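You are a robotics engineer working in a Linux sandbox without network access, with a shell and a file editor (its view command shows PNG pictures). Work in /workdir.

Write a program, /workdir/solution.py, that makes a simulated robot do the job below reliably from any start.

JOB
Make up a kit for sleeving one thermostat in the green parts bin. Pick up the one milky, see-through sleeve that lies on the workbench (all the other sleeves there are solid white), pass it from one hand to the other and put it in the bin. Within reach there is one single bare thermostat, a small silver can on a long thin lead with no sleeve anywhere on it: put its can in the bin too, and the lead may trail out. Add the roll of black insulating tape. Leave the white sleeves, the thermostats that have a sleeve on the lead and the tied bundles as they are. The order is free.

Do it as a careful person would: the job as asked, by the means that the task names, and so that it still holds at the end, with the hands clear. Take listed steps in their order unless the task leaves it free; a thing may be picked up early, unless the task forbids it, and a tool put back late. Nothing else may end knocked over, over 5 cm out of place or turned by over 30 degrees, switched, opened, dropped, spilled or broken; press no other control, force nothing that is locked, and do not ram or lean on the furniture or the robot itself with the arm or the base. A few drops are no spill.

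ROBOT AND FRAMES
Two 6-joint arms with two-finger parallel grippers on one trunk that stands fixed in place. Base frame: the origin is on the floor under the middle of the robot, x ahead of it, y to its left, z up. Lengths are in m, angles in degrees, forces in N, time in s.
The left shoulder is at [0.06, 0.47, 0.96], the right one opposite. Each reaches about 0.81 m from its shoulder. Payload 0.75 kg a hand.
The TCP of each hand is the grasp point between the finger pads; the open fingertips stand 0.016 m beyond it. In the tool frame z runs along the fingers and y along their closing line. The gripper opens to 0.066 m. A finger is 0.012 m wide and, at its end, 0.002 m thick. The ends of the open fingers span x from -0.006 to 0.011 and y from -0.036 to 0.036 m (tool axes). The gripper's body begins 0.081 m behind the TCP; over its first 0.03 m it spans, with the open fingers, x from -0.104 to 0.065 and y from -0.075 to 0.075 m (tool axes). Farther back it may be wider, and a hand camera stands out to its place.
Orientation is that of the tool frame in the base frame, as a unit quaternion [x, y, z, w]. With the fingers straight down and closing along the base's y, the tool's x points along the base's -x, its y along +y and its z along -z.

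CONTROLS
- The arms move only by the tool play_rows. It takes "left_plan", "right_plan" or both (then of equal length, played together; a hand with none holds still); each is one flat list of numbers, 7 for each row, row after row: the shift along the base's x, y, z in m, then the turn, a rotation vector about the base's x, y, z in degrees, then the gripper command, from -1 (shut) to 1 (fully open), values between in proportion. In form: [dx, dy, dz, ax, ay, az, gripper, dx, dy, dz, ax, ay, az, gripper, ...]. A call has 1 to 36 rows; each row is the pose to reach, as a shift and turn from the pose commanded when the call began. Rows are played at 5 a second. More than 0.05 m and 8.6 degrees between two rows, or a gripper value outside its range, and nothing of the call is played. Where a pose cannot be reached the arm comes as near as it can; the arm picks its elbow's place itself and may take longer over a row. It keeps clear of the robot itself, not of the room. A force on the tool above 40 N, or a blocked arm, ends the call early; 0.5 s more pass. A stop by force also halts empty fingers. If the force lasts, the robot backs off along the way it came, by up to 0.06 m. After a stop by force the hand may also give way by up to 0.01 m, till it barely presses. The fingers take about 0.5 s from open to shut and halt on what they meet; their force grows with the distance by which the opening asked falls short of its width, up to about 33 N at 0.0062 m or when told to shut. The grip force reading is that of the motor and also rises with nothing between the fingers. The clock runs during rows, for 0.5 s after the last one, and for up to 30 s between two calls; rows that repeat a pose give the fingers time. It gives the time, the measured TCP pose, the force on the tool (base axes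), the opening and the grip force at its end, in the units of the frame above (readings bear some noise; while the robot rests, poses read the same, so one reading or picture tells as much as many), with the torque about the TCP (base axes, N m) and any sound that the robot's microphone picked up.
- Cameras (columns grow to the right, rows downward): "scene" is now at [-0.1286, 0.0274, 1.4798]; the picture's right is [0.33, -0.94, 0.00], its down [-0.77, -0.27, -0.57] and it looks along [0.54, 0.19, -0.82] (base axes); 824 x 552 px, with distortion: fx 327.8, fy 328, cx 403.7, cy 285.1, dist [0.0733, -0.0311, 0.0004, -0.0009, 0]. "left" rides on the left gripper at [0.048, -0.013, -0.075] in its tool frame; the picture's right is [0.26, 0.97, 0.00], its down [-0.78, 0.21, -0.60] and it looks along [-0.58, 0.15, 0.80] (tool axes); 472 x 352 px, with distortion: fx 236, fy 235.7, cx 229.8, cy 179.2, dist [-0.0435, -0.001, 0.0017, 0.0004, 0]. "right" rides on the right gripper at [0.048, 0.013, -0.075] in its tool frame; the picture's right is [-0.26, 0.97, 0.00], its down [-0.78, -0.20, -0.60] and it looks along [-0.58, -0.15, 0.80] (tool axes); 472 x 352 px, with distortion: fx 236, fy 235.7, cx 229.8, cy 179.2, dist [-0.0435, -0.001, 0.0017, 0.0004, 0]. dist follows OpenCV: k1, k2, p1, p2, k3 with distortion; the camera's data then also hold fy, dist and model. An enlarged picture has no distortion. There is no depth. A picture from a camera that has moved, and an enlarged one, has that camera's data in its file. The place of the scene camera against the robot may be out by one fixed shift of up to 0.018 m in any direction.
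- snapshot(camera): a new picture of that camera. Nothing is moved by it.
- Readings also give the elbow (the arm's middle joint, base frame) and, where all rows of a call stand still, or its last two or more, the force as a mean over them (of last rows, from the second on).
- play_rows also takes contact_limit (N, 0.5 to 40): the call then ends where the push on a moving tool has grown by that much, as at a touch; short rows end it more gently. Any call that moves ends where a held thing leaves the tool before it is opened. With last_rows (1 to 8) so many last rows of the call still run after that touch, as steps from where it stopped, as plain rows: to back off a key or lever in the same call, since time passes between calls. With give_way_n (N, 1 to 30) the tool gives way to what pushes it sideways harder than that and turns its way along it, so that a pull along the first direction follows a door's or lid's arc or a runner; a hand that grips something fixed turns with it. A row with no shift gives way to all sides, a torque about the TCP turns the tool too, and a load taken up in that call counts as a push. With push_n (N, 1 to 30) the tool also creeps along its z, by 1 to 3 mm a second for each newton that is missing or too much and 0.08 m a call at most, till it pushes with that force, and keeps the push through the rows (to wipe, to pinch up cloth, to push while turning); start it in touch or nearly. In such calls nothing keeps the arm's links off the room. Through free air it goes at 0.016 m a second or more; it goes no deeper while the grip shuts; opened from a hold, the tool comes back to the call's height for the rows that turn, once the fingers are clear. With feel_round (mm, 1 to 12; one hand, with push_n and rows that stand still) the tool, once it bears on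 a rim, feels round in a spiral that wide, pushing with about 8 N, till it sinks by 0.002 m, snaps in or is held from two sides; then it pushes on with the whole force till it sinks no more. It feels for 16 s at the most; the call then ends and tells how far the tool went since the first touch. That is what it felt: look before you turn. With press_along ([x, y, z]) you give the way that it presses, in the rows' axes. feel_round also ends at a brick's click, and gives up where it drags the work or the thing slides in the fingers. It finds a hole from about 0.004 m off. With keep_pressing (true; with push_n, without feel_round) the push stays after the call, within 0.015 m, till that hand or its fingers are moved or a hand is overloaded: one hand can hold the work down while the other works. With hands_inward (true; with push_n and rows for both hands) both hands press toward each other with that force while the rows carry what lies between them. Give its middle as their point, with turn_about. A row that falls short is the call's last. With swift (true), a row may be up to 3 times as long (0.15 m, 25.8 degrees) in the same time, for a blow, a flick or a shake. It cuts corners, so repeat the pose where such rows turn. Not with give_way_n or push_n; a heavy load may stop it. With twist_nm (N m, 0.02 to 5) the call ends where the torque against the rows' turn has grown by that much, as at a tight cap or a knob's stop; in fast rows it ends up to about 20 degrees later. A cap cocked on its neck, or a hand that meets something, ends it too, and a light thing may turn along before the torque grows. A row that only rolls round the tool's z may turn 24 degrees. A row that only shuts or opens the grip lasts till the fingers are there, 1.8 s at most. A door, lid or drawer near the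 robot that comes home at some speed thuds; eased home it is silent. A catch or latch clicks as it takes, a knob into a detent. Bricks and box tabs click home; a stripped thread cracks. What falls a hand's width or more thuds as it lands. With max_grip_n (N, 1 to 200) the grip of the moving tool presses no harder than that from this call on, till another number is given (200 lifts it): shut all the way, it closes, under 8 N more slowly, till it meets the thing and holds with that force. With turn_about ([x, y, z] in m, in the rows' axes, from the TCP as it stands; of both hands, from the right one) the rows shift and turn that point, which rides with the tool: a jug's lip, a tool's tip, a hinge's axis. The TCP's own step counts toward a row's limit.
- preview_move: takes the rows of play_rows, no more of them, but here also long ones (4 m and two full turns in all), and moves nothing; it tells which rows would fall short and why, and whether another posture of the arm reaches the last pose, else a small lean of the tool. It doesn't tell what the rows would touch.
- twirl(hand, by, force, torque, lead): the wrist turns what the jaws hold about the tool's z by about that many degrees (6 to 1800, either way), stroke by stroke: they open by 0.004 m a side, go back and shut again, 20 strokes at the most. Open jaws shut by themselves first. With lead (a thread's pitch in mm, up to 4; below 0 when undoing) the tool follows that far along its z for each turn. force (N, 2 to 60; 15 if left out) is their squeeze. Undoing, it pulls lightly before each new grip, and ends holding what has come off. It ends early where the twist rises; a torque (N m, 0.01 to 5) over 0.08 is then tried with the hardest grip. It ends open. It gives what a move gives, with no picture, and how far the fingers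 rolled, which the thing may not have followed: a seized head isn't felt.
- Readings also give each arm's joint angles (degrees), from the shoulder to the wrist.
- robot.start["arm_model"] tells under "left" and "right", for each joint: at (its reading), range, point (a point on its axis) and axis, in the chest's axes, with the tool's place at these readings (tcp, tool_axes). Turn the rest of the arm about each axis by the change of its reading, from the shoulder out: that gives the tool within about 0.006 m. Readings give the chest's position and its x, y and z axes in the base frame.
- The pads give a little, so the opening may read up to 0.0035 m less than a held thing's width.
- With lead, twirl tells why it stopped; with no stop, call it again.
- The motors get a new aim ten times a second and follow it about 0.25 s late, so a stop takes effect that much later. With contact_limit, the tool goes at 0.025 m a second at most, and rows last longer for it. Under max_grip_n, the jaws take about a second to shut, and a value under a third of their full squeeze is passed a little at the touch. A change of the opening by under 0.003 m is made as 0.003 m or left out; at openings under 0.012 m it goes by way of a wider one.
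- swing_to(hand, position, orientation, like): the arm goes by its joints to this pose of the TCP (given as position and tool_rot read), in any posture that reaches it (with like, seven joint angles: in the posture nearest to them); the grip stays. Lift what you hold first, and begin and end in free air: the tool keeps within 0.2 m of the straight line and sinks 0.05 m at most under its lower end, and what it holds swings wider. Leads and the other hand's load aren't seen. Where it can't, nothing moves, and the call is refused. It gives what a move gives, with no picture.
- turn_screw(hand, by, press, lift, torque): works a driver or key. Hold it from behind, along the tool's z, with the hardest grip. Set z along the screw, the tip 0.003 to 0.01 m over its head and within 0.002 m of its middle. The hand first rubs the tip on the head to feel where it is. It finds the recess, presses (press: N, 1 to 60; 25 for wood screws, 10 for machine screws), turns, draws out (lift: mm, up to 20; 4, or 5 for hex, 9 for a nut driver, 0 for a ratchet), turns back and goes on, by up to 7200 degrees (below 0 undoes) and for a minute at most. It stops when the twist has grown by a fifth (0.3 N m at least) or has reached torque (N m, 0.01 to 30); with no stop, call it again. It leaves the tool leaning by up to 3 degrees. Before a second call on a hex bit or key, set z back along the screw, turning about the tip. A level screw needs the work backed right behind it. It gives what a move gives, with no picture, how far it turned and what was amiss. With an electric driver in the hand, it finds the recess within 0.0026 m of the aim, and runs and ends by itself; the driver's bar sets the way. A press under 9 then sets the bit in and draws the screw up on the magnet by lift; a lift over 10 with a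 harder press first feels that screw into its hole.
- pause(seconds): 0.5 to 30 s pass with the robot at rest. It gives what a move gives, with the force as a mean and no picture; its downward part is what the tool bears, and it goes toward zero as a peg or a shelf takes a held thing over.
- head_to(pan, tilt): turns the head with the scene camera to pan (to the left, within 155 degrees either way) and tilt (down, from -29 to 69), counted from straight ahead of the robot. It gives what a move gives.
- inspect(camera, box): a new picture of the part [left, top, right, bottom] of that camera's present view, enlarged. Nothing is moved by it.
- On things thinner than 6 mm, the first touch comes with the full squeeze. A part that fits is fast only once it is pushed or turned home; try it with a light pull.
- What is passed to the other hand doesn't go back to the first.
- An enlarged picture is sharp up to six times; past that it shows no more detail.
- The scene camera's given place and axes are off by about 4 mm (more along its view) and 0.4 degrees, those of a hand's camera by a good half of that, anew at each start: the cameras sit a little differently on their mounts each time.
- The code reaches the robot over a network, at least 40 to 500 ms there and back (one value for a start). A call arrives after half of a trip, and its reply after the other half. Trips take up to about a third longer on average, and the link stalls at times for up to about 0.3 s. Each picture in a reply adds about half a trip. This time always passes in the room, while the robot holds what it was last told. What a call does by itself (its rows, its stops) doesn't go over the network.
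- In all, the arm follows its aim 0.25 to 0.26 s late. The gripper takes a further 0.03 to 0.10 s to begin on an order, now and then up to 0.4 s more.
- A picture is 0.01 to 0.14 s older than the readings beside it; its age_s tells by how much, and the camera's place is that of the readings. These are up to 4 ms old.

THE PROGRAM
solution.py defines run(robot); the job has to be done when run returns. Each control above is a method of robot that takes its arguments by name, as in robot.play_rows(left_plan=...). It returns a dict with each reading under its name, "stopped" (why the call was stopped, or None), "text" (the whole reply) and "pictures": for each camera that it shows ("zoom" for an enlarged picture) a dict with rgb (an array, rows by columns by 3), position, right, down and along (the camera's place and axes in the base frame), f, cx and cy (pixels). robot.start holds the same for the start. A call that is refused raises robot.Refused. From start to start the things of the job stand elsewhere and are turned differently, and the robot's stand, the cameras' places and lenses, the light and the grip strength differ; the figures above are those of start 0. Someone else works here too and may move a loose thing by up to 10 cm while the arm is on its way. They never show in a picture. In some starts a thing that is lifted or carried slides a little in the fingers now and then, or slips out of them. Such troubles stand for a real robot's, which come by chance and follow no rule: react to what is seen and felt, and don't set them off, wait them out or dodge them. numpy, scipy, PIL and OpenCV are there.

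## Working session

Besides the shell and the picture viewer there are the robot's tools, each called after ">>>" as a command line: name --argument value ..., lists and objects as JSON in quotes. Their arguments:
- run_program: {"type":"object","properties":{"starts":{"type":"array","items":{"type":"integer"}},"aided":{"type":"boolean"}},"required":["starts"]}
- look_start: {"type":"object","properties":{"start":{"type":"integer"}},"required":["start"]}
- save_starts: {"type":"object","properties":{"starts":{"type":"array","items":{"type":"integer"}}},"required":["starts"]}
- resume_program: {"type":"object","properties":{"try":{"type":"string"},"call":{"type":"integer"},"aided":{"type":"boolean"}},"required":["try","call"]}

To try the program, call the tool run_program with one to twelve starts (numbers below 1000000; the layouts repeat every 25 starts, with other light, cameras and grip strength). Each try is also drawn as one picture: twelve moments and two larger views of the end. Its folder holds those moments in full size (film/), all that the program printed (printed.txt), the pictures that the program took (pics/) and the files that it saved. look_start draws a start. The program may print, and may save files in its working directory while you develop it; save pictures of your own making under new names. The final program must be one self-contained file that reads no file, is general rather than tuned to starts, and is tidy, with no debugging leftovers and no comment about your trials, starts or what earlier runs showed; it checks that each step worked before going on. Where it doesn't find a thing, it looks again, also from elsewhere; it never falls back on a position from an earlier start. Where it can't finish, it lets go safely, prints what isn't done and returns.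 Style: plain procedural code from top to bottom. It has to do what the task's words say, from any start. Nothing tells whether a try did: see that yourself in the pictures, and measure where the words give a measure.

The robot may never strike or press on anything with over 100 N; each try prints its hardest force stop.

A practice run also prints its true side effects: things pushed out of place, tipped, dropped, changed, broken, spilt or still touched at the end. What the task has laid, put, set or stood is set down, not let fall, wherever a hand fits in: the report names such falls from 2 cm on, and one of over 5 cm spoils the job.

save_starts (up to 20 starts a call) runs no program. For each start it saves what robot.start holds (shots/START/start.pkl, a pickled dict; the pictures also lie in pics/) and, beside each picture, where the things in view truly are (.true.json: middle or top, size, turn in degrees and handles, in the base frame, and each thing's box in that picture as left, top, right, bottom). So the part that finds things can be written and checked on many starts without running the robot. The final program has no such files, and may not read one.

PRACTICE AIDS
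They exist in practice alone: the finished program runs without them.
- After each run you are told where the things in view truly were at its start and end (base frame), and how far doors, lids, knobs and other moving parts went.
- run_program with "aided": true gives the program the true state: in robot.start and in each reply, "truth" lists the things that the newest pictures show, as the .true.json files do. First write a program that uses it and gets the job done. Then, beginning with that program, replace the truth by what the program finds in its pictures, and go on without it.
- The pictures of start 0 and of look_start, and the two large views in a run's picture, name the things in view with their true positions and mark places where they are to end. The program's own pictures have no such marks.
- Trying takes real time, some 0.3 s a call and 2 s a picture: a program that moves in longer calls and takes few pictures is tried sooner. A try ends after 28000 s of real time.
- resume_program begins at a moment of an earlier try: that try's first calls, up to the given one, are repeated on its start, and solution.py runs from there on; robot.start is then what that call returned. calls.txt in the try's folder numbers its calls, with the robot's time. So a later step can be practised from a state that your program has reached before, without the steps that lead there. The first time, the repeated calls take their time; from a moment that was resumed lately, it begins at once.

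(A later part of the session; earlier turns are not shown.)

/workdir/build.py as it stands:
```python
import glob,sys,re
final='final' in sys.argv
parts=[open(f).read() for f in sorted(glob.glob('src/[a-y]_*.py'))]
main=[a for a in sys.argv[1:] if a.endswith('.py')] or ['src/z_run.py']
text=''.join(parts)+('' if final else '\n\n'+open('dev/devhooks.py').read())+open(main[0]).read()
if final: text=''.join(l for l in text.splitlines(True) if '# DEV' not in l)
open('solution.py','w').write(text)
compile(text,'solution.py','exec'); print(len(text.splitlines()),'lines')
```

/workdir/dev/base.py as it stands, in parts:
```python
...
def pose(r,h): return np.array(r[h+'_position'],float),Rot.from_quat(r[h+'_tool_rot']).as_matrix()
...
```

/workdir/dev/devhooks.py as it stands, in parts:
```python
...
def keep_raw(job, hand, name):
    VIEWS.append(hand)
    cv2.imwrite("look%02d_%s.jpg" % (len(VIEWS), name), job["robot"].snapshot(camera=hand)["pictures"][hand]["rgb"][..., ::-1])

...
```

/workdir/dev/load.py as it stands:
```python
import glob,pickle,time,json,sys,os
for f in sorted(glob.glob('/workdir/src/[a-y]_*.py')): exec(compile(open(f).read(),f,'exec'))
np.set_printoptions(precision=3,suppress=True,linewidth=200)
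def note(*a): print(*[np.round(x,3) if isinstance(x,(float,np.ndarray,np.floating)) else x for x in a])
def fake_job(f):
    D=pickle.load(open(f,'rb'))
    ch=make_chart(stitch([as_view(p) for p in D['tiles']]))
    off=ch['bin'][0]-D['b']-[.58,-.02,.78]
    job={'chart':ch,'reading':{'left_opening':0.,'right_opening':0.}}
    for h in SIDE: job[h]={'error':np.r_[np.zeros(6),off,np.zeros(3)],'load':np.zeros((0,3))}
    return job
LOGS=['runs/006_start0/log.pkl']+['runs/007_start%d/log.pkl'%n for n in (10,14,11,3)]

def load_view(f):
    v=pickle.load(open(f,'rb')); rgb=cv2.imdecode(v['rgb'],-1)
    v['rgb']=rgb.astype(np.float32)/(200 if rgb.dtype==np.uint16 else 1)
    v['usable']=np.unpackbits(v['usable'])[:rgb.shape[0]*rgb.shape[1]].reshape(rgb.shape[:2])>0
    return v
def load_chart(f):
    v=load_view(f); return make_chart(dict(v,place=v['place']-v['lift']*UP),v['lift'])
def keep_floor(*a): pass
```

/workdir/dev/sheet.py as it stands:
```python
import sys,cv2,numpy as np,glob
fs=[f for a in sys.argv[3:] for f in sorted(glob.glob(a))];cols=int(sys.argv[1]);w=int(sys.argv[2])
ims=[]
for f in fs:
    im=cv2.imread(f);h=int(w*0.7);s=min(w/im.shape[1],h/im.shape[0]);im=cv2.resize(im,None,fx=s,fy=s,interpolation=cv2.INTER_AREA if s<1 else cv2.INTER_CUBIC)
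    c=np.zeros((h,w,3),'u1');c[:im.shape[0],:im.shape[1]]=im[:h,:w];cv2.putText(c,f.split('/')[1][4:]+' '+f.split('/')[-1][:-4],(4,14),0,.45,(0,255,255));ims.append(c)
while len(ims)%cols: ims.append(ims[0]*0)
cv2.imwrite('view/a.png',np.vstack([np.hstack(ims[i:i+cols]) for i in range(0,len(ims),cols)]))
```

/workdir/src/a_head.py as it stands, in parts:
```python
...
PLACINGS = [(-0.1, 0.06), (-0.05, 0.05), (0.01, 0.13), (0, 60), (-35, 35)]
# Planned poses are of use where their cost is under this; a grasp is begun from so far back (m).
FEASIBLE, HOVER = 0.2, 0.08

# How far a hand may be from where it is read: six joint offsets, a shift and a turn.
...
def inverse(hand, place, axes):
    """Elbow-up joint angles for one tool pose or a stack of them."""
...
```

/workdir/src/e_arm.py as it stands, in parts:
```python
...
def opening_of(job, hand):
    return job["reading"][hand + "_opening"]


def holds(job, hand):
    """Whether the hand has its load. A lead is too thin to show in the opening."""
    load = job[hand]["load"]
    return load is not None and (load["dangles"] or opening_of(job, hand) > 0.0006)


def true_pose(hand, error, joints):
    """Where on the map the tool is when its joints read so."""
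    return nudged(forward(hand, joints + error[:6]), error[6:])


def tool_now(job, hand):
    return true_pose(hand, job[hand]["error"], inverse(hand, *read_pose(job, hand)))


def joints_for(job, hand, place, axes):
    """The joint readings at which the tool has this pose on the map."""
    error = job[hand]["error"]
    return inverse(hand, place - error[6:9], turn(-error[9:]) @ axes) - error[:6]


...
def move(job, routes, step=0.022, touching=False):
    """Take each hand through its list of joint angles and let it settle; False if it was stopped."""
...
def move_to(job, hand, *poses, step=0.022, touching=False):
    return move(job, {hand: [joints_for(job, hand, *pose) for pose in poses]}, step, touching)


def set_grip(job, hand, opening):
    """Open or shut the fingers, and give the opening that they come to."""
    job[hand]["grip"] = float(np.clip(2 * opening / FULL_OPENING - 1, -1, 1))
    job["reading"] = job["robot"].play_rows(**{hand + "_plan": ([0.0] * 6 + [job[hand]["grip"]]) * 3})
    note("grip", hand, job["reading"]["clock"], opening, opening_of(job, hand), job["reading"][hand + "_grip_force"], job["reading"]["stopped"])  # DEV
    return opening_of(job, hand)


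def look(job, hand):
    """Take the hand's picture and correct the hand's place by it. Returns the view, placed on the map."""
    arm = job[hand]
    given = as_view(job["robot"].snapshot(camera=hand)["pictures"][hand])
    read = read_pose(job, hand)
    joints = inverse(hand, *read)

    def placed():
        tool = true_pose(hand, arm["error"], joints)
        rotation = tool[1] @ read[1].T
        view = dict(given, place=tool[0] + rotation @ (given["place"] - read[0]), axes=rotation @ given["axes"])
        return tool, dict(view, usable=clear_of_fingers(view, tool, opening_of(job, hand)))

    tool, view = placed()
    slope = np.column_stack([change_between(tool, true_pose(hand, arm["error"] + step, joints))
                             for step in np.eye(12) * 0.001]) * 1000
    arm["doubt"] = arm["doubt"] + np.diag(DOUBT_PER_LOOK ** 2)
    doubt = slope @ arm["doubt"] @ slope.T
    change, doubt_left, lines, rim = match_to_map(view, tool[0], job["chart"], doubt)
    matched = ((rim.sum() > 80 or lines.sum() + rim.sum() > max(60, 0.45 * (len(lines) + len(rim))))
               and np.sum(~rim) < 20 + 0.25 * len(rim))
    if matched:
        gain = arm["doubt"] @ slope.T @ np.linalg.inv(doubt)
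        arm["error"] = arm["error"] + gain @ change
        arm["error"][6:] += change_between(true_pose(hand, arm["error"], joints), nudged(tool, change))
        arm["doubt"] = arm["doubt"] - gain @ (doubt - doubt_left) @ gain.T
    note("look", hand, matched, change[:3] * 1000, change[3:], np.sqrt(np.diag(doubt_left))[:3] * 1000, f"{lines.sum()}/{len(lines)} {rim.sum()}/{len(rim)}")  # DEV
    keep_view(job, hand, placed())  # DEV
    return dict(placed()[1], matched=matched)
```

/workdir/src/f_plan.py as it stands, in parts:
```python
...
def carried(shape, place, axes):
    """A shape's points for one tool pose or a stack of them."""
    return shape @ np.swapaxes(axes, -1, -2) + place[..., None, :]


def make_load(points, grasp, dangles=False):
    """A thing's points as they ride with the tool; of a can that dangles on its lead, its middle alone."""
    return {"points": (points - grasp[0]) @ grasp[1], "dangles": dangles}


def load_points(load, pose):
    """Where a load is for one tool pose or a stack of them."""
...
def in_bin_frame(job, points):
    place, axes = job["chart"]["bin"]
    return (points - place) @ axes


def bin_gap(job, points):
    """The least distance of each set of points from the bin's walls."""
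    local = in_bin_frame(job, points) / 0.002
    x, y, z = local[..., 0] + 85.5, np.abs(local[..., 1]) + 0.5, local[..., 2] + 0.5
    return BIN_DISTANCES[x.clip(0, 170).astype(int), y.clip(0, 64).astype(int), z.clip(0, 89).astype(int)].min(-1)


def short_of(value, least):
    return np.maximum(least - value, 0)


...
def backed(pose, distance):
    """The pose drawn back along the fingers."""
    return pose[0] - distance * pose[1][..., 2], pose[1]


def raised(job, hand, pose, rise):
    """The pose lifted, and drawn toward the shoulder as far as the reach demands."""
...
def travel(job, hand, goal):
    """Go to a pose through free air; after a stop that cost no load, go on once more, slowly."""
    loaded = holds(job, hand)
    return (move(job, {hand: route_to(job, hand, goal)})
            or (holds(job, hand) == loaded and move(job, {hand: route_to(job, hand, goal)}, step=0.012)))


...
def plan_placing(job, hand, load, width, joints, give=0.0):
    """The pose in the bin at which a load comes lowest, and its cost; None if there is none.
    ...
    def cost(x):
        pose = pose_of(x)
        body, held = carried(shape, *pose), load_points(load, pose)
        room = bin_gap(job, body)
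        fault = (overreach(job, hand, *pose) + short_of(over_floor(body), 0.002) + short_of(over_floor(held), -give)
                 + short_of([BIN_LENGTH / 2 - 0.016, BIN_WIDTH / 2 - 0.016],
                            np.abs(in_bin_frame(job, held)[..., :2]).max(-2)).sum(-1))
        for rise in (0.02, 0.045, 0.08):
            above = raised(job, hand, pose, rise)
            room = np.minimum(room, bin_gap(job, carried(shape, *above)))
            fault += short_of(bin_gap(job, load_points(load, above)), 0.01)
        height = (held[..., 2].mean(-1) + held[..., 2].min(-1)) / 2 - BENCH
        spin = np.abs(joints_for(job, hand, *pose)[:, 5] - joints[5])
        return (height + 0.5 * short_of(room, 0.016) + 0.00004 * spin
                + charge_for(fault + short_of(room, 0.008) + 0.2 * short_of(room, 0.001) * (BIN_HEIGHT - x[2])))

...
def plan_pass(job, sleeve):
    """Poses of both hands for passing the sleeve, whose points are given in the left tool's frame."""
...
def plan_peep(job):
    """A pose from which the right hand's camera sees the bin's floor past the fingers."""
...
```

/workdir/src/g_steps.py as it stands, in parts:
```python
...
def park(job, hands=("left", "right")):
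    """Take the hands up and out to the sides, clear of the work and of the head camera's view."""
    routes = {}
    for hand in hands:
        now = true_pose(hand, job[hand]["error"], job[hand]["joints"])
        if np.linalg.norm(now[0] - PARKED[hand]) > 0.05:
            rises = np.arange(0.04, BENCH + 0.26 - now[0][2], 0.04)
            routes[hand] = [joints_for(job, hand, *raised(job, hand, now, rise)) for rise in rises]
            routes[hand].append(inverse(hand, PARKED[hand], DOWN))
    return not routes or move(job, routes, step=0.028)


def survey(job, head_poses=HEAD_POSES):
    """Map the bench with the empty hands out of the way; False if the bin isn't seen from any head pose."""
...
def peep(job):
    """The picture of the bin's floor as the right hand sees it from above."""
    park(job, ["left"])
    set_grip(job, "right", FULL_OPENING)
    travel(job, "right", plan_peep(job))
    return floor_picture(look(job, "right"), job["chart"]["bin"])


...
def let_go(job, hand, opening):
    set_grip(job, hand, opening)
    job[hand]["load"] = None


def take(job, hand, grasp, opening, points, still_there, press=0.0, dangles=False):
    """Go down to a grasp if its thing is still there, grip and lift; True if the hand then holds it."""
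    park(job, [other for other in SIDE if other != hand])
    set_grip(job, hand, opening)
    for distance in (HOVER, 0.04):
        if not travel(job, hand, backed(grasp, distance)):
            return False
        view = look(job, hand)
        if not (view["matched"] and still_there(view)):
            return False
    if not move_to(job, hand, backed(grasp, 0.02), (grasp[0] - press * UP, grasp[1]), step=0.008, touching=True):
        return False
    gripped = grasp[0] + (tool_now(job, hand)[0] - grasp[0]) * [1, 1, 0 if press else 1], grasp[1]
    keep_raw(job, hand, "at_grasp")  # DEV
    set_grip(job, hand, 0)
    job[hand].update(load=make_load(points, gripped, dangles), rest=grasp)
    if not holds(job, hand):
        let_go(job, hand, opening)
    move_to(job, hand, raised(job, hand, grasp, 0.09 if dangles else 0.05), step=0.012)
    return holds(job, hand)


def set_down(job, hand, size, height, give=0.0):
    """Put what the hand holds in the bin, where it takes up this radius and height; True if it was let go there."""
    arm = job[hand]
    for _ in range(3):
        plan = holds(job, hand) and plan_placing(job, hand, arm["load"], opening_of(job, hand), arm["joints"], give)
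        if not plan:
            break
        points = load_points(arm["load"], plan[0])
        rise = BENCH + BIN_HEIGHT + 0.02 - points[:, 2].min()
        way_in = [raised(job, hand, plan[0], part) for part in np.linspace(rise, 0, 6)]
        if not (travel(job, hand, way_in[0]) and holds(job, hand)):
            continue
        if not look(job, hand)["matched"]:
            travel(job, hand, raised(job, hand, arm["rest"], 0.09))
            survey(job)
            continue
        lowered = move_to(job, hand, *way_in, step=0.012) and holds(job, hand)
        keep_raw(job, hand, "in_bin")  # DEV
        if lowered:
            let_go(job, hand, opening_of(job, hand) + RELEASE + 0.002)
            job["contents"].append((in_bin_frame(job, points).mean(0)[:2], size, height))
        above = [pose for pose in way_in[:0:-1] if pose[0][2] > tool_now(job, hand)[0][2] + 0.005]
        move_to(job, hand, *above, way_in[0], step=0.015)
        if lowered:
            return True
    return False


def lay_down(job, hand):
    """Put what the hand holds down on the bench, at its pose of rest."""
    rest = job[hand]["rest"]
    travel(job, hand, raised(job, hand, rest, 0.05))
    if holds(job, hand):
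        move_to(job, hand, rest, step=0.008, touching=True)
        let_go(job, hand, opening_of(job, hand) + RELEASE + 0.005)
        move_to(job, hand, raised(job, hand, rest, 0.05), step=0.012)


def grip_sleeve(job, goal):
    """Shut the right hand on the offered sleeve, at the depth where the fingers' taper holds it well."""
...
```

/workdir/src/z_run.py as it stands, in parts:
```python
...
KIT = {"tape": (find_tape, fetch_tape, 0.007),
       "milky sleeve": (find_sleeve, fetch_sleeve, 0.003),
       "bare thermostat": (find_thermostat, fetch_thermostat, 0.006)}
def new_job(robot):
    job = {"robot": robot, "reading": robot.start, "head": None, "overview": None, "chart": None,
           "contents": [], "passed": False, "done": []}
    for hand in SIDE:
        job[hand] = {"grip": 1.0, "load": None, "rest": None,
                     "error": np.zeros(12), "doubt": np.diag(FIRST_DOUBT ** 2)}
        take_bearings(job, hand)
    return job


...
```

View /workdir/view/b.png

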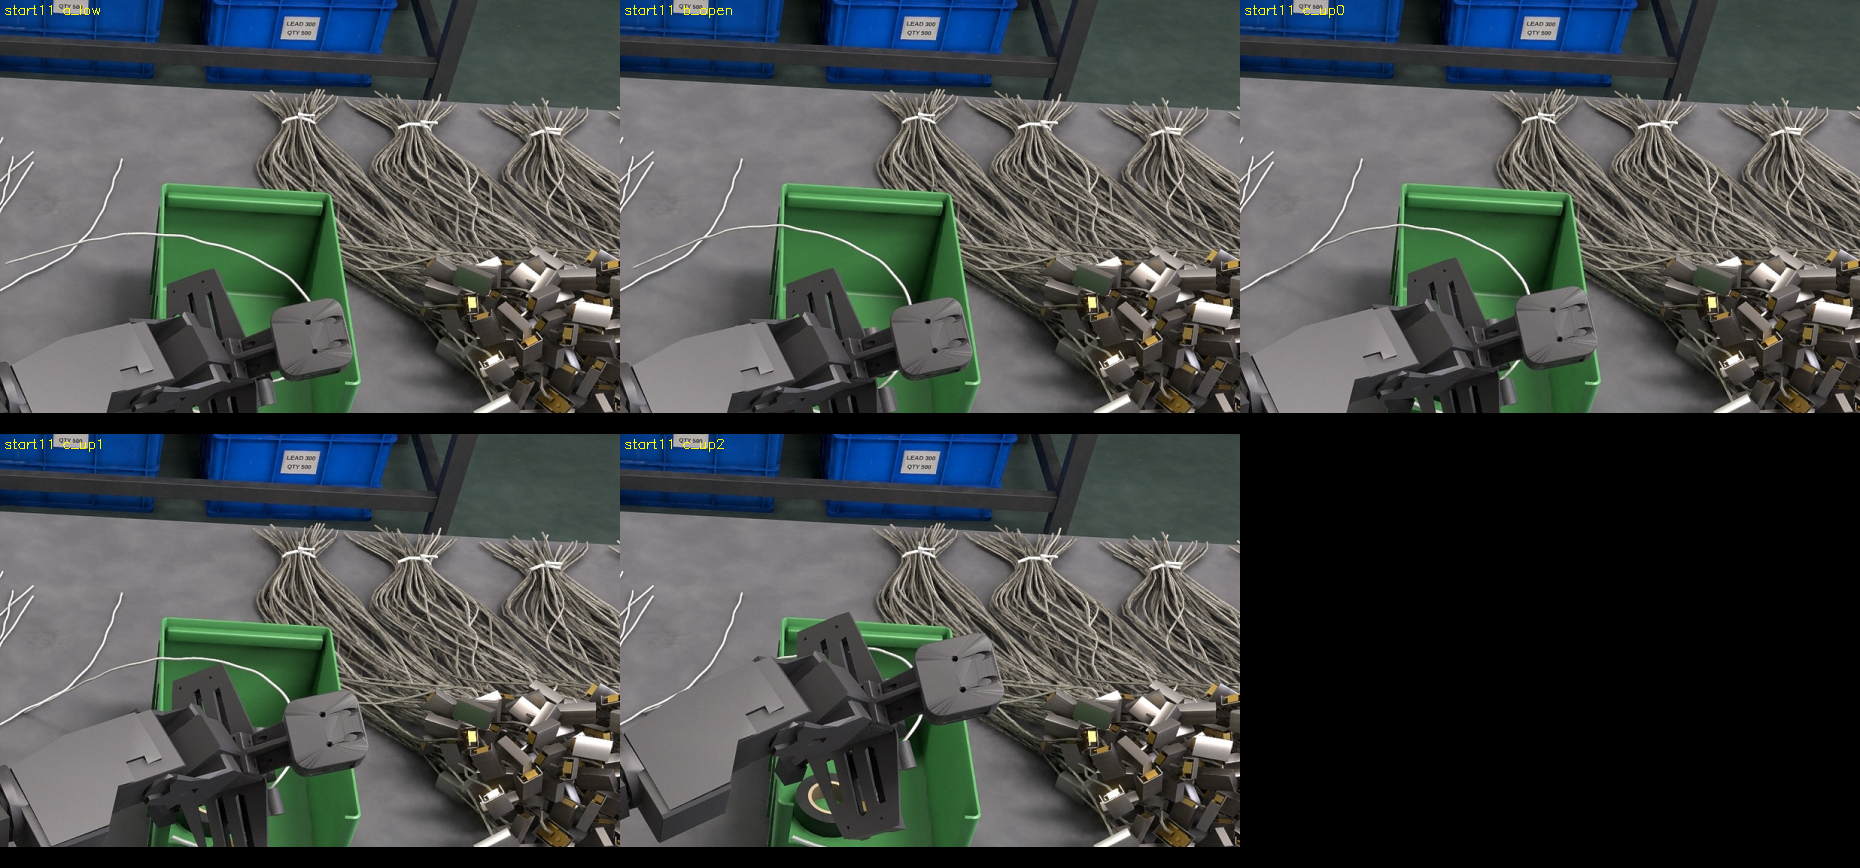

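View /workdir/view/a.png

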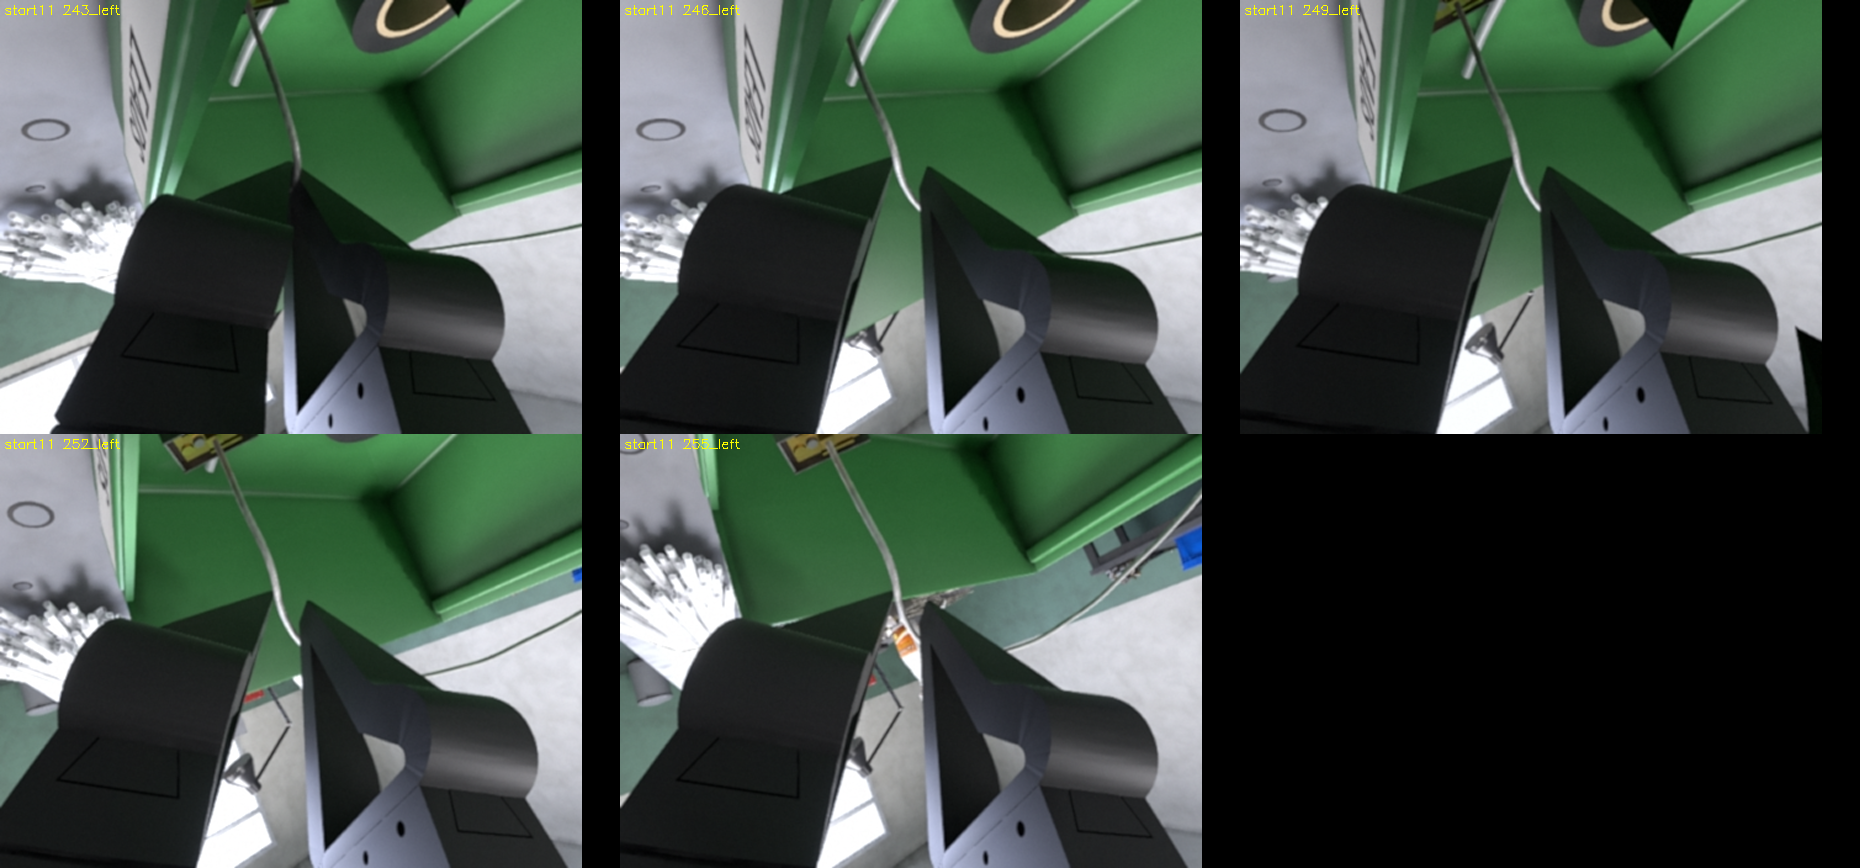

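```bash
cd /workdir && R=runs/018_start11; grep -n -B3 -A3 "look2[123] " $R/notes.txt | cut -c1-170; python3 dev/sheet.py 3 620 $R/look21.jpg $R/look22.jpg $R/look23.jpg $R/look28.jpg $R/look31.jpg $R/look13.jpg
```

```text
107-travel right 0.22 0.018
108-move right 197.1 [-0.3 -0.1 -1.6] [-0.81   0.435  0.029] 0.0014 False F 36
109-look right False [0.456 0.923 0.8  ] [ 0.202 -0.398  0.274] [2.7 2.6 2.3] 22/124 35/35
110:   -> look21 [ 0.495 -0.107  0.974]
111-travel right 0.22 0.018
112-move right 204.8 [-1.1  1.3  1.8] [ 0.34  -0.433 -0.056] 0.0014 False F 7
113-placing right 0.01595 [-67.5  25.9  48.2   1.8   5.8  99.3] low -7 mean 23
114-travel right 0.22 0.018
115-move right 224.6 [ 0.6  0.4 -1.1] [-0.306  0.141  0.191] 0.0014 False F 36
116-look right False [0.8 1.  0.9] [ 0.278 -0.441  0.181] [3.2 3.  2.7] 12/151 46/46
117:   -> look22 [ 0.496 -0.106  0.975]
118-travel right 0.22 0.018
119-move right 232.3 [-0.755 -0.988  0.491] [ 0.235 -0.124 -0.163] 0.0014 False F 8
120-placing right 0.01595 [-67.5  25.9  48.2   1.8   5.8  99.3] low -7 mean 23
121-travel right 0.22 0.018
122-move right 253.9 [ 0.2  0.5 -1.4] [-0.566  0.365  0.194] 0.0014 False F 24
123-look right False [2.  0.4 1.1] [ 0.19  -0.736  0.01 ] [3.4 3.6 3.2] 20/135 37/37
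124:   -> look23 [ 0.496 -0.106  0.975]
125-travel right 0.22 0.018
126-move right 261.6 [-0.2  0.7  1.5] [ 0.444 -0.296 -0.128] 0.0014 False F 8
127-travel right 0 0.018
```

View /workdir/view/a.png

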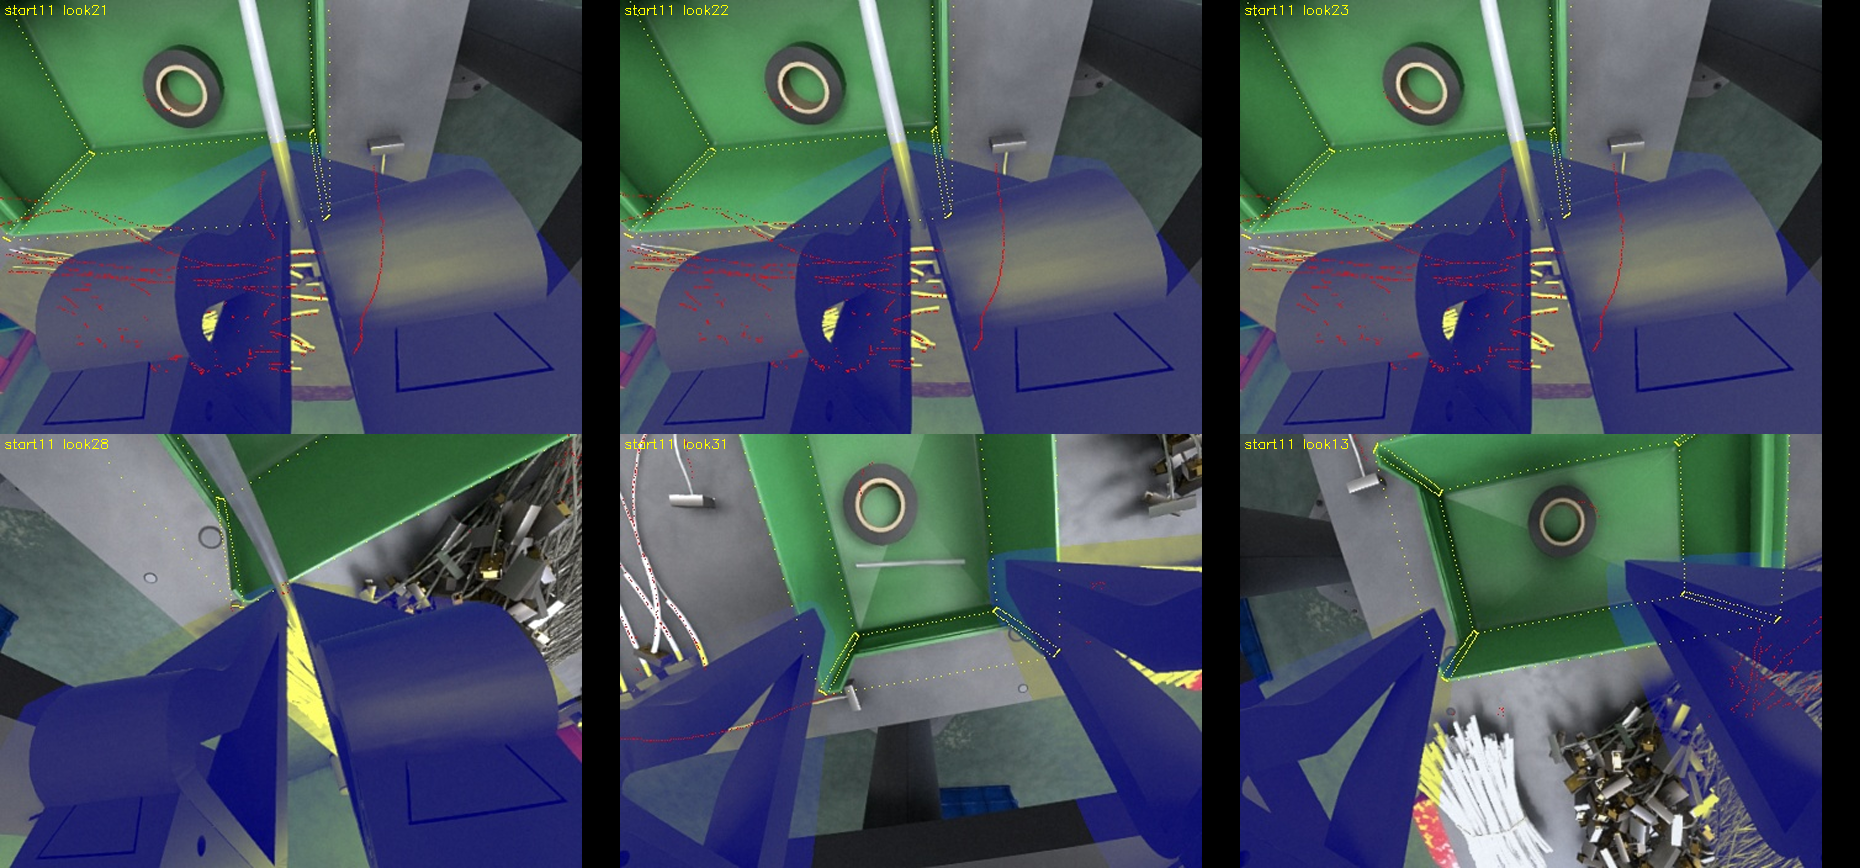

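```bash
cd /workdir && cat > dev/t13.py <<'EOF'
# offline: plan all three placings on the charts of a run
exec(open('dev/load.py').read())
exec(open('src/z_run.py').read())
import re
_note=note
def note(*a):
    if a and isinstance(a[0],str) and a[0] in('placing',): _note(*a)
def mk(f):
    v=load_view(f); job={'chart':load_chart(f),'contents':[],'reading':{'left_opening':0.,'right_opening':0.},'passed':False}
    for h in SIDE: job[h]={'error':v['errors'][h],'load':None}
    return job
def take(job,hand,grasp,opening,points,still_there,press=0.0,dangles=False):
    job[hand].update(load=make_load(points,grasp,dangles),joints=joints_for(job,hand,*grasp)); job['reading'][hand+'_opening']=0.015 if opening==TAPE_OPENING else 0.002
    return True
def lifted(*a): return True
def lay_down(*a): print('draw')
def pass_over(job):
    poses=plan_pass(job,job['left']['load']['points'])
    sl=load_points(job['left']['load'],poses['left'])
    job['right'].update(load=make_load(sl,poses['right']),joints=joints_for(job,'right',*poses['right'])); job['reading']['right_opening']=0.002
    return True
def set_down(job,hand,size,height,give=0.0):
    arm=job[hand]
    plan=plan_placing(job,hand,arm['load'],opening_of(job,hand),arm['joints'],give)
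    if plan:
        pts=load_points(arm['load'],plan[0]); job['contents'].append((in_bin_frame(job,pts).mean(0)[:2],size,height))
        print('    at',in_bin_frame(job,pts).mean(0)*1000,'closing tilt %.0f'%np.degrees(np.arcsin(abs(plan[0][1][2,1]))))
    return bool(plan)
for run in sys.argv[1:]:
    print('==',run)
    fs=sorted(glob.glob(run+'/chart*.pkl')); contents=[]
    for f,name in ((fs[1],'tape'),(fs[1],'milky sleeve'),(fs[-1],'bare thermostat')):
        job=mk(f); job['contents']=contents
        found=KIT[name][0](job['chart'] if name!='tape' else load_chart(fs[0]))
        for g in fs[::-1]:
            if found is None: job['chart']=load_chart(g); found=KIT[name][0](job['chart'])
        if name=='tape': job['chart']=load_chart(fs[0])
        print(name); KIT[name][1](job,found)
EOF
cat > dev/par.sh <<'EOF'
#!/bin/bash
# par.sh script args...: one process per argument
s=$1; shift
for a in "$@"; do OMP_NUM_THREADS=1 python3 $s $a > /tmp/par_$(basename $a).txt 2>&1 & done; wait
for a in "$@"; do cat /tmp/par_$(basename $a).txt; done
EOF
chmod +x dev/par.sh; nproc; time dev/par.sh dev/t13.py runs/018_start{5,7,11,14,4,8}
```

```text
2
== runs/018_start5
tape
placing left 0.045 [-62.527  15.897  79.631  52.483  -1.384 -88.873] low 21 mean 52
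placing left 0.046 [-56.386   6.015  71.454  45.653  -7.645  84.705] low 15 mean 44
placing left 0.045 [-62.527  15.897  79.631  52.483  -1.384 -88.873] low 21 mean 52
    at [-66.509  17.002  55.518] closing tilt 52
milky sleeve
placing right 0.024 [-56.661   6.893  68.019  29.844  10.91   50.286] low -7 mean 35
    at [-62.253 -10.631  38.968] closing tilt 15
bare thermostat
placing left 0.017 [-61.919 -19.488  80.117  35.89  -21.508 -55.065] low 9 mean 17
    at [-74.696   4.52   21.007] closing tilt 16
== runs/018_start7
tape
placing left 0.022 [ -44.798  -29.593   44.605   20.593  -12.276 -119.778] low 0 mean 21
placing left 0.02 [-19.967 -32.806  36.69   18.895 -22.669 -62.002] low 0 mean 24
placing left 0.02 [-19.967 -32.806  36.69   18.895 -22.669 -62.002] low 0 mean 24
    at [  1.543 -25.171  27.886] closing tilt 6
milky sleeve
placing right 0.025 [-55.7    22.693  72.758  32.915  20.866  55.912] low -7 mean 38
    at [-57.177   8.133  41.68 ] closing tilt 15
bare thermostat
placing left 0.004 [-43.441 -41.545  58.632  11.274 -28.225 -61.791] low -5 mean 3
    at [-60.216 -10.398   7.004] closing tilt 3
== runs/018_start11
tape
placing left 0.058 [ -74.634   10.985   92.647   59.362  -23.952 -103.168] low 33 mean 64
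placing left 0.065 [-90.592  -8.251  81.583  51.191 -29.187 -22.758] low 37 mean 68
placing right 0.012 [-29.865  30.679  29.031   8.047  20.162  62.051] low 0 mean 11
placing right 0.018 [ -66.512  -17.669   38.549    0.659   -7.279 -104.271] low 0 mean 23
placing right 0.012 [-29.865  30.679  29.031   8.047  20.162  62.051] low 0 mean 11
    at [-10.479  22.521  14.958] closing tilt 2
milky sleeve
placing right 0.016 [-64.559  25.128  48.23    1.489   5.556  98.243] low -7 mean 23
    at [-60.     -1.531  27.021] closing tilt 2
bare thermostat
placing left 0.026 [-81.353  -8.424  84.909  42.876 -32.628 -77.746] low 14 mean 22
    at [-79.833  18.571  25.727] closing tilt 32
== runs/018_start14
tape
placing left 0.053 [ -70.6    -10.803   82.364   42.523  -19.787 -137.843] low 28 mean 57
placing left 0.053 [-80.365  -7.181  70.907  38.333 -18.057 -14.179] low 26 mean 54
placing right 0.011 [-10.736  32.062  34.321  18.725  20.186  65.669] low 0 mean 12
placing right 0.018 [-69.458 -12.366  44.762   3.204  -0.637 -93.796] low 0 mean 20
placing right 0.011 [-10.736  32.062  34.321  18.725  20.186  65.669] low 0 mean 12
    at [12.321 26.175 15.776] closing tilt 8
milky sleeve
placing right 0.017 [-70.937  26.32   49.304   5.982   6.938  94.075] low -7 mean 24
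    at [-66.775  -0.017  27.608] closing tilt 6
bare thermostat
placing left 0.011 [-68.462 -28.794  70.093  28.788 -32.296 -64.055] low -2 mean 6
    at [-77.277  -5.03   10.166] closing tilt 11
== runs/018_start4
tape
placing left 0.041 [ -50.72   -32.914   71.002   37.396  -19.944 -128.943] low 17 mean 45
placing left 0.042 [-57.282  13.88   65.529  38.645  -1.406  88.773] low 13 mean 39
placing left 0.041 [ -50.72   -32.914   71.002   37.396  -19.944 -128.943] low 17 mean 45
    at [-54.498 -24.014  48.529] closing tilt 41
milky sleeve
placing right 0.018 [-48.046  35.863  42.35   23.504  16.921 115.398] low -7 mean 20
    at [-27.966  15.252  23.566] closing tilt 28
bare thermostat
placing left 0.017 [-64.378 -38.166  81.265  25.441 -27.965 -54.83 ] low 9 mean 17
    at [-78.1   -16.521  21.   ] closing tilt 4
== runs/018_start8
tape
placing left 0.034 [-46.9    -2.703  59.393  32.776  -9.588 -49.681] low 13 mean 38
placing left 0.039 [-50.512  11.831  63.486  40.884   1.029  92.216] low 9 mean 37
placing left 0.034 [-46.9    -2.703  59.393  32.776  -9.588 -49.681] low 13 mean 38
    at [-56.201 -17.528  42.299] closing tilt 18
milky sleeve
placing right 0.017 [-50.542  35.734  43.428  17.764  18.111 125.338] low -7 mean 20
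    at [-27.953  18.197  24.347] closing tilt 25
bare thermostat
placing left 0.017 [-71.515 -28.771  79.652  27.359 -26.067 -62.76 ] low 9 mean 17
    at [-82.249  -2.674  21.023] closing tilt 12
real	1m21.780s
user	2m37.713s
sys	0m2.927s
```

```bash
cd /workdir && python3 - <<'EOF'
import re
def sub(f,a,b,n=1):
    s=open(f).read(); assert s.count(a)>=1,(f,a); open(f,'w').write(s.replace(a,b) if n==0 else s.replace(a,b,n))
sub('src/a_head.py','''# Planned poses are of use where their cost is under this; a grasp is begun from so far back (m).
FEASIBLE, HOVER = 0.2, 0.08
''','''# Planned poses are of use where their cost is under this.
FEASIBLE = 0.2
# A grasp is begun from so far back along the fingers, and a thing that is let go is left by so far (m).
HOVER, WITHDRAWAL = 0.08, 0.025
''')
sub('src/f_plan.py','''        for rise in (0.02, 0.045, 0.08):
            above = raised(job, hand, pose, rise)
            room = np.minimum(room, bin_gap(job, carried(shape, *above)))
            fault += short_of(bin_gap(job, load_points(load, above)), 0.01)
''','''        for rise in (0.02, 0.045, 0.08):
            way_in, way_out = raised(job, hand, pose, rise), raised(job, hand, backed(pose, WITHDRAWAL), rise - 0.02)
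            room = np.min([room, bin_gap(job, carried(shape, *way_in)), bin_gap(job, carried(shape, *way_out))], 0)
            fault += short_of(bin_gap(job, load_points(load, way_in)), 0.01)
''')
EOF
time dev/par.sh dev/t13.py runs/018_start{5,7,11,14,4,8}
```

```text
== runs/018_start5
tape
placing left 0.044 [-67.061  14.078  78.065  48.033  -2.457 -89.798] low 21 mean 50
placing left 0.046 [-55.38    4.317  71.771  45.721  -8.513  83.337] low 15 mean 44
placing left 0.044 [-67.061  14.078  78.065  48.033  -2.457 -89.798] low 21 mean 50
    at [-72.866  15.186  54.326] closing tilt 48
milky sleeve
placing right 0.023 [-55.627   5.468  67.85   30.118  10.837  50.054] low -7 mean 35
    at [-61.177 -12.007  38.762] closing tilt 15
bare thermostat
placing left 0.017 [-66.204 -27.608  80.43   31.501 -27.151 -60.222] low 9 mean 17
    at [-77.001  -3.312  21.044] closing tilt 13
== runs/018_start7
tape
placing left 0.022 [ -44.14   -29.119   46.06    23.279  -11.821 -118.401] low 0 mean 22
placing left 0.027 [-62.389 -35.6    45.553   6.723 -21.787 -53.029] low 7 mean 27
placing left 0.022 [ -44.14   -29.119   46.06    23.279  -11.821 -118.401] low 0 mean 22
    at [-55.59  -20.354  26.298] closing tilt 26
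milky sleeve
placing right 0.029 [-75.276  -7.519  77.187  40.015   4.356   6.744] low -7 mean 40
    at [-85.314  -8.826  44.362] closing tilt 0
bare thermostat
placing left 0.001 [ 26.21  -28.611  53.502  39.386 -15.83  -68.536] low -10 mean -2
    at [13.812  4.723  2.003] closing tilt 29
== runs/018_start11
tape
placing left 0.068 [-93.074  -9.794  79.171  50.56  -29.479 153.663] low 39 mean 70
placing left 0.066 [-91.148  -4.332  81.432  54.058 -26.839 -21.108] low 38 mean 68
placing right 0.015 [-27.513  28.608  30.52    4.469  16.114  64.214] low 0 mean 12
placing right 0.018 [-68.928 -22.289  39.283   0.088  -7.424 -94.038] low 0 mean 23
placing right 0.015 [-27.513  28.608  30.52    4.469  16.114  64.214] low 0 mean 12
    at [-8.5   20.185 16.099] closing tilt 3
milky sleeve
placing right 0.016 [-57.036  20.68   47.424   0.115   4.738  90.282] low -7 mean 22
    at [-56.955  -6.557  26.459] closing tilt 0
bare thermostat
placing left 0.026 [-82.225 -11.668  84.547  41.839 -34.235 -80.449] low 13 mean 21
    at [-79.378  15.393  25.443] closing tilt 32
== runs/018_start14
tape
placing left 0.046 [-69.835  18.81   80.376  50.201  -7.744 -95.654] low 22 mean 52
placing left 0.054 [-64.172 -18.216  80.796  42.756 -22.878  50.499] low 24 mean 53
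placing right 0.013 [-5.617 17.84  32.027 21.939 12.471 57.707] low 0 mean 11
placing right 0.018 [-69.499 -11.884  44.071   5.43   -2.613 -91.168] low 0 mean 21
placing right 0.013 [-5.617 17.84  32.027 21.939 12.471 57.707] low 0 mean 11
    at [16.391  6.923 14.515] closing tilt 12
milky sleeve
placing right 0.017 [-53.602  32.429  50.287  11.039  10.617 101.885] low -7 mean 24
    at [-43.713   7.984  28.234] closing tilt 13
bare thermostat
placing left 0.01 [-61.812 -31.398  70.16   33.048 -32.289 -62.348] low -2 mean 6
    at [-70.245  -8.587   9.81 ] closing tilt 13
== runs/018_start4
tape
placing left 0.038 [-54.891  -2.978  63.582  31.55  -12.984 -52.583] low 18 mean 43
placing left 0.042 [-54.964 -31.55   67.434  32.445 -21.217  48.352] low 14 mean 41
placing left 0.038 [-54.891  -2.978  63.582  31.55  -12.984 -52.583] low 18 mean 43
    at [-65.329 -17.654  47.024] closing tilt 16
milky sleeve
placing right 0.019 [-53.38   40.3    45.566  23.742  17.156 109.684] low -7 mean 21
    at [-35.593  18.892  25.412] closing tilt 28
bare thermostat
placing left 0.017 [-68.464 -22.87   80.95   27.88  -25.177 -57.644] low 9 mean 17
    at [-80.484   0.636  21.02 ] closing tilt 9
== runs/018_start8
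tape
placing left 0.038 [-38.466  10.709  67.009  42.361  -3.147 -45.97 ] low 16 mean 44
placing left 0.04 [-55.895 -28.705  63.895  29.354 -18.438  49.826] low 13 mean 38
placing left 0.038 [-38.466  10.709  67.009  42.361  -3.147 -45.97 ] low 16 mean 44
    at [-43.476  -3.665  47.857] closing tilt 27
milky sleeve
placing right 0.023 [-64.976  10.313  58.699  17.857   7.068  56.775] low -7 mean 29
    at [-73.914 -11.051  33.291] closing tilt 11
bare thermostat
placing left 0.017 [-62.849 -37.21   80.296  25.746 -29.168 -57.779] low 9 mean 17
    at [-76.006 -13.873  21.001] closing tilt 6
real	1m43.757s
user	3m21.556s
sys	0m2.462s
```

```bash
cd /workdir && cat > dev/ed.py <<'EOF'
def sub(f,a,b):
    f='/workdir/src/'+f; s=open(f).read(); assert s.count(a)==1,(f,s.count(a),a); open(f,'w').write(s.replace(a,b))
EOF
python3 - <<'EOF'
exec(open('dev/ed.py').read())
sub('g_steps.py','''def set_down(job, hand, size, height, give=0.0):
    """Put what the hand holds in the bin, where it takes up this radius and height; True if it was let go there."""
    arm = job[hand]
    for _ in range(3):''','''def set_down(job, hand, size, height, give=0.0):
    """Put what the hand holds in the bin, where it takes up this radius and height; True if it was let go there."""
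    arm, bin_stayed = job[hand], False
    for _ in range(4):''')
sub('g_steps.py','''        if not look(job, hand)["matched"]:
            travel(job, hand, raised(job, hand, arm["rest"], 0.09))
            survey(job)
            continue
        lowered = move_to(job, hand, *way_in, step=0.012) and holds(job, hand)
        keep_raw(job, hand, "in_bin")  # DEV
        if lowered:
            let_go(job, hand, opening_of(job, hand) + RELEASE + 0.002)
            job["contents"].append((in_bin_frame(job, points).mean(0)[:2], size, height))
        above = [pose for pose in way_in[:0:-1] if pose[0][2] > tool_now(job, hand)[0][2] + 0.005]
        move_to(job, hand, *above, way_in[0], step=0.015)
        if lowered:
            return True
    return False
''','''        if not (look(job, hand)["matched"] or bin_stayed):
            travel(job, hand, raised(job, hand, arm["rest"], 0.09))
            before = job["chart"]["bin"][0]
            bin_stayed = survey(job) and np.linalg.norm(job["chart"]["bin"][0] - before) < 0.003
            continue
        if move_to(job, hand, *way_in, step=0.012) and holds(job, hand):
            keep_raw(job, hand, "in_bin")  # DEV
            job["contents"].append((in_bin_frame(job, points).mean(0)[:2], size, height))
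            let_go(job, hand, opening_of(job, hand) + RELEASE + 0.002)
            withdraw(job, hand, plan[0], rise - 0.02)
            keep_raw(job, hand, "out")  # DEV
            return True
        above = [pose for pose in way_in[:0:-1] if pose[0][2] > tool_now(job, hand)[0][2] + 0.005]
        move_to(job, hand, *above, way_in[0], step=0.015)
    return False
''')
sub('g_steps.py','''def take(job, hand,''','''def withdraw(job, hand, pose, rise):
    """Draw the open fingers out from under what they have let go, and only then lift them."""
    clear = backed(pose, WITHDRAWAL)
    move_to(job, hand, clear, step=0.008)
    move_to(job, hand, *[raised(job, hand, clear, part) for part in np.linspace(0, rise, 6)], step=0.015)


def take(job, hand,''')
sub('g_steps.py','''        move_to(job, hand, raised(job, hand, rest, 0.05), step=0.012)


def grip_sleeve''','''        withdraw(job, hand, rest, 0.03)


def grip_sleeve''')
sub('g_steps.py','''    routes = {}
    for hand in hands:
        now = true_pose(hand, job[hand]["error"], job[hand]["joints"])
        if np.linalg.norm(now[0] - PARKED[hand]) > 0.05:
            rises = np.arange(0.04, BENCH + 0.26 - now[0][2], 0.04)
            routes[hand] = [joints_for(job, hand, *raised(job, hand, now, rise)) for rise in rises]
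            routes[hand].append(inverse(hand, PARKED[hand], DOWN))
    return not routes or move(job, routes, step=0.028)
''','''    for step in (0.028, 0.014, 0.014):
        routes = {}
        for hand in hands:
            now = true_pose(hand, job[hand]["error"], job[hand]["joints"])
            if np.linalg.norm(now[0] - PARKED[hand]) > 0.05:
                rises = np.arange(0.04, BENCH + 0.26 - now[0][2], 0.04)
                routes[hand] = [joints_for(job, hand, *raised(job, hand, now, rise)) for rise in rises]
                routes[hand].append(inverse(hand, PARKED[hand], DOWN))
        if not routes or move(job, routes, step):
            return True
    return False
''')
sub('g_steps.py','''    """The picture of the bin's floor as the right hand sees it from above."""
    park(job, ["left"])
    set_grip(job, "right", FULL_OPENING)
    travel(job, "right", plan_peep(job))
''','''    """The picture of the bin's floor as the right hand sees it from above, always from the same pose."""
    if job["peep"] is None or np.linalg.norm(job["peep"]["bin"] - job["chart"]["bin"][0]) > 0.01:
        job["peep"] = {"bin": job["chart"]["bin"][0], "pose": plan_peep(job)}
    park(job, ["left"])
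    set_grip(job, "right", FULL_OPENING)
    travel(job, "right", job["peep"]["pose"])
''')
sub('z_run.py','''"chart": None,
''','''"chart": None, "peep": None,
''')
sub('e_arm.py','''    matched = ((rim.sum() > 80 or lines.sum() + rim.sum() > max(60, 0.45 * (len(lines) + len(rim))))
               and np.sum(~rim) < 20 + 0.25 * len(rim))''','''    fits, misfits = lines.sum() + rim.sum(), np.sum(~lines) + np.sum(~rim)
    matched = ((rim.sum() > 80 or rim.sum() > 25 + 10 * np.sum(~rim) or fits > max(60, 0.8 * misfits))
               and np.sum(~rim) < 20 + 0.25 * len(rim))''')
EOF
python3 build.py
```

```text
1562 lines
```

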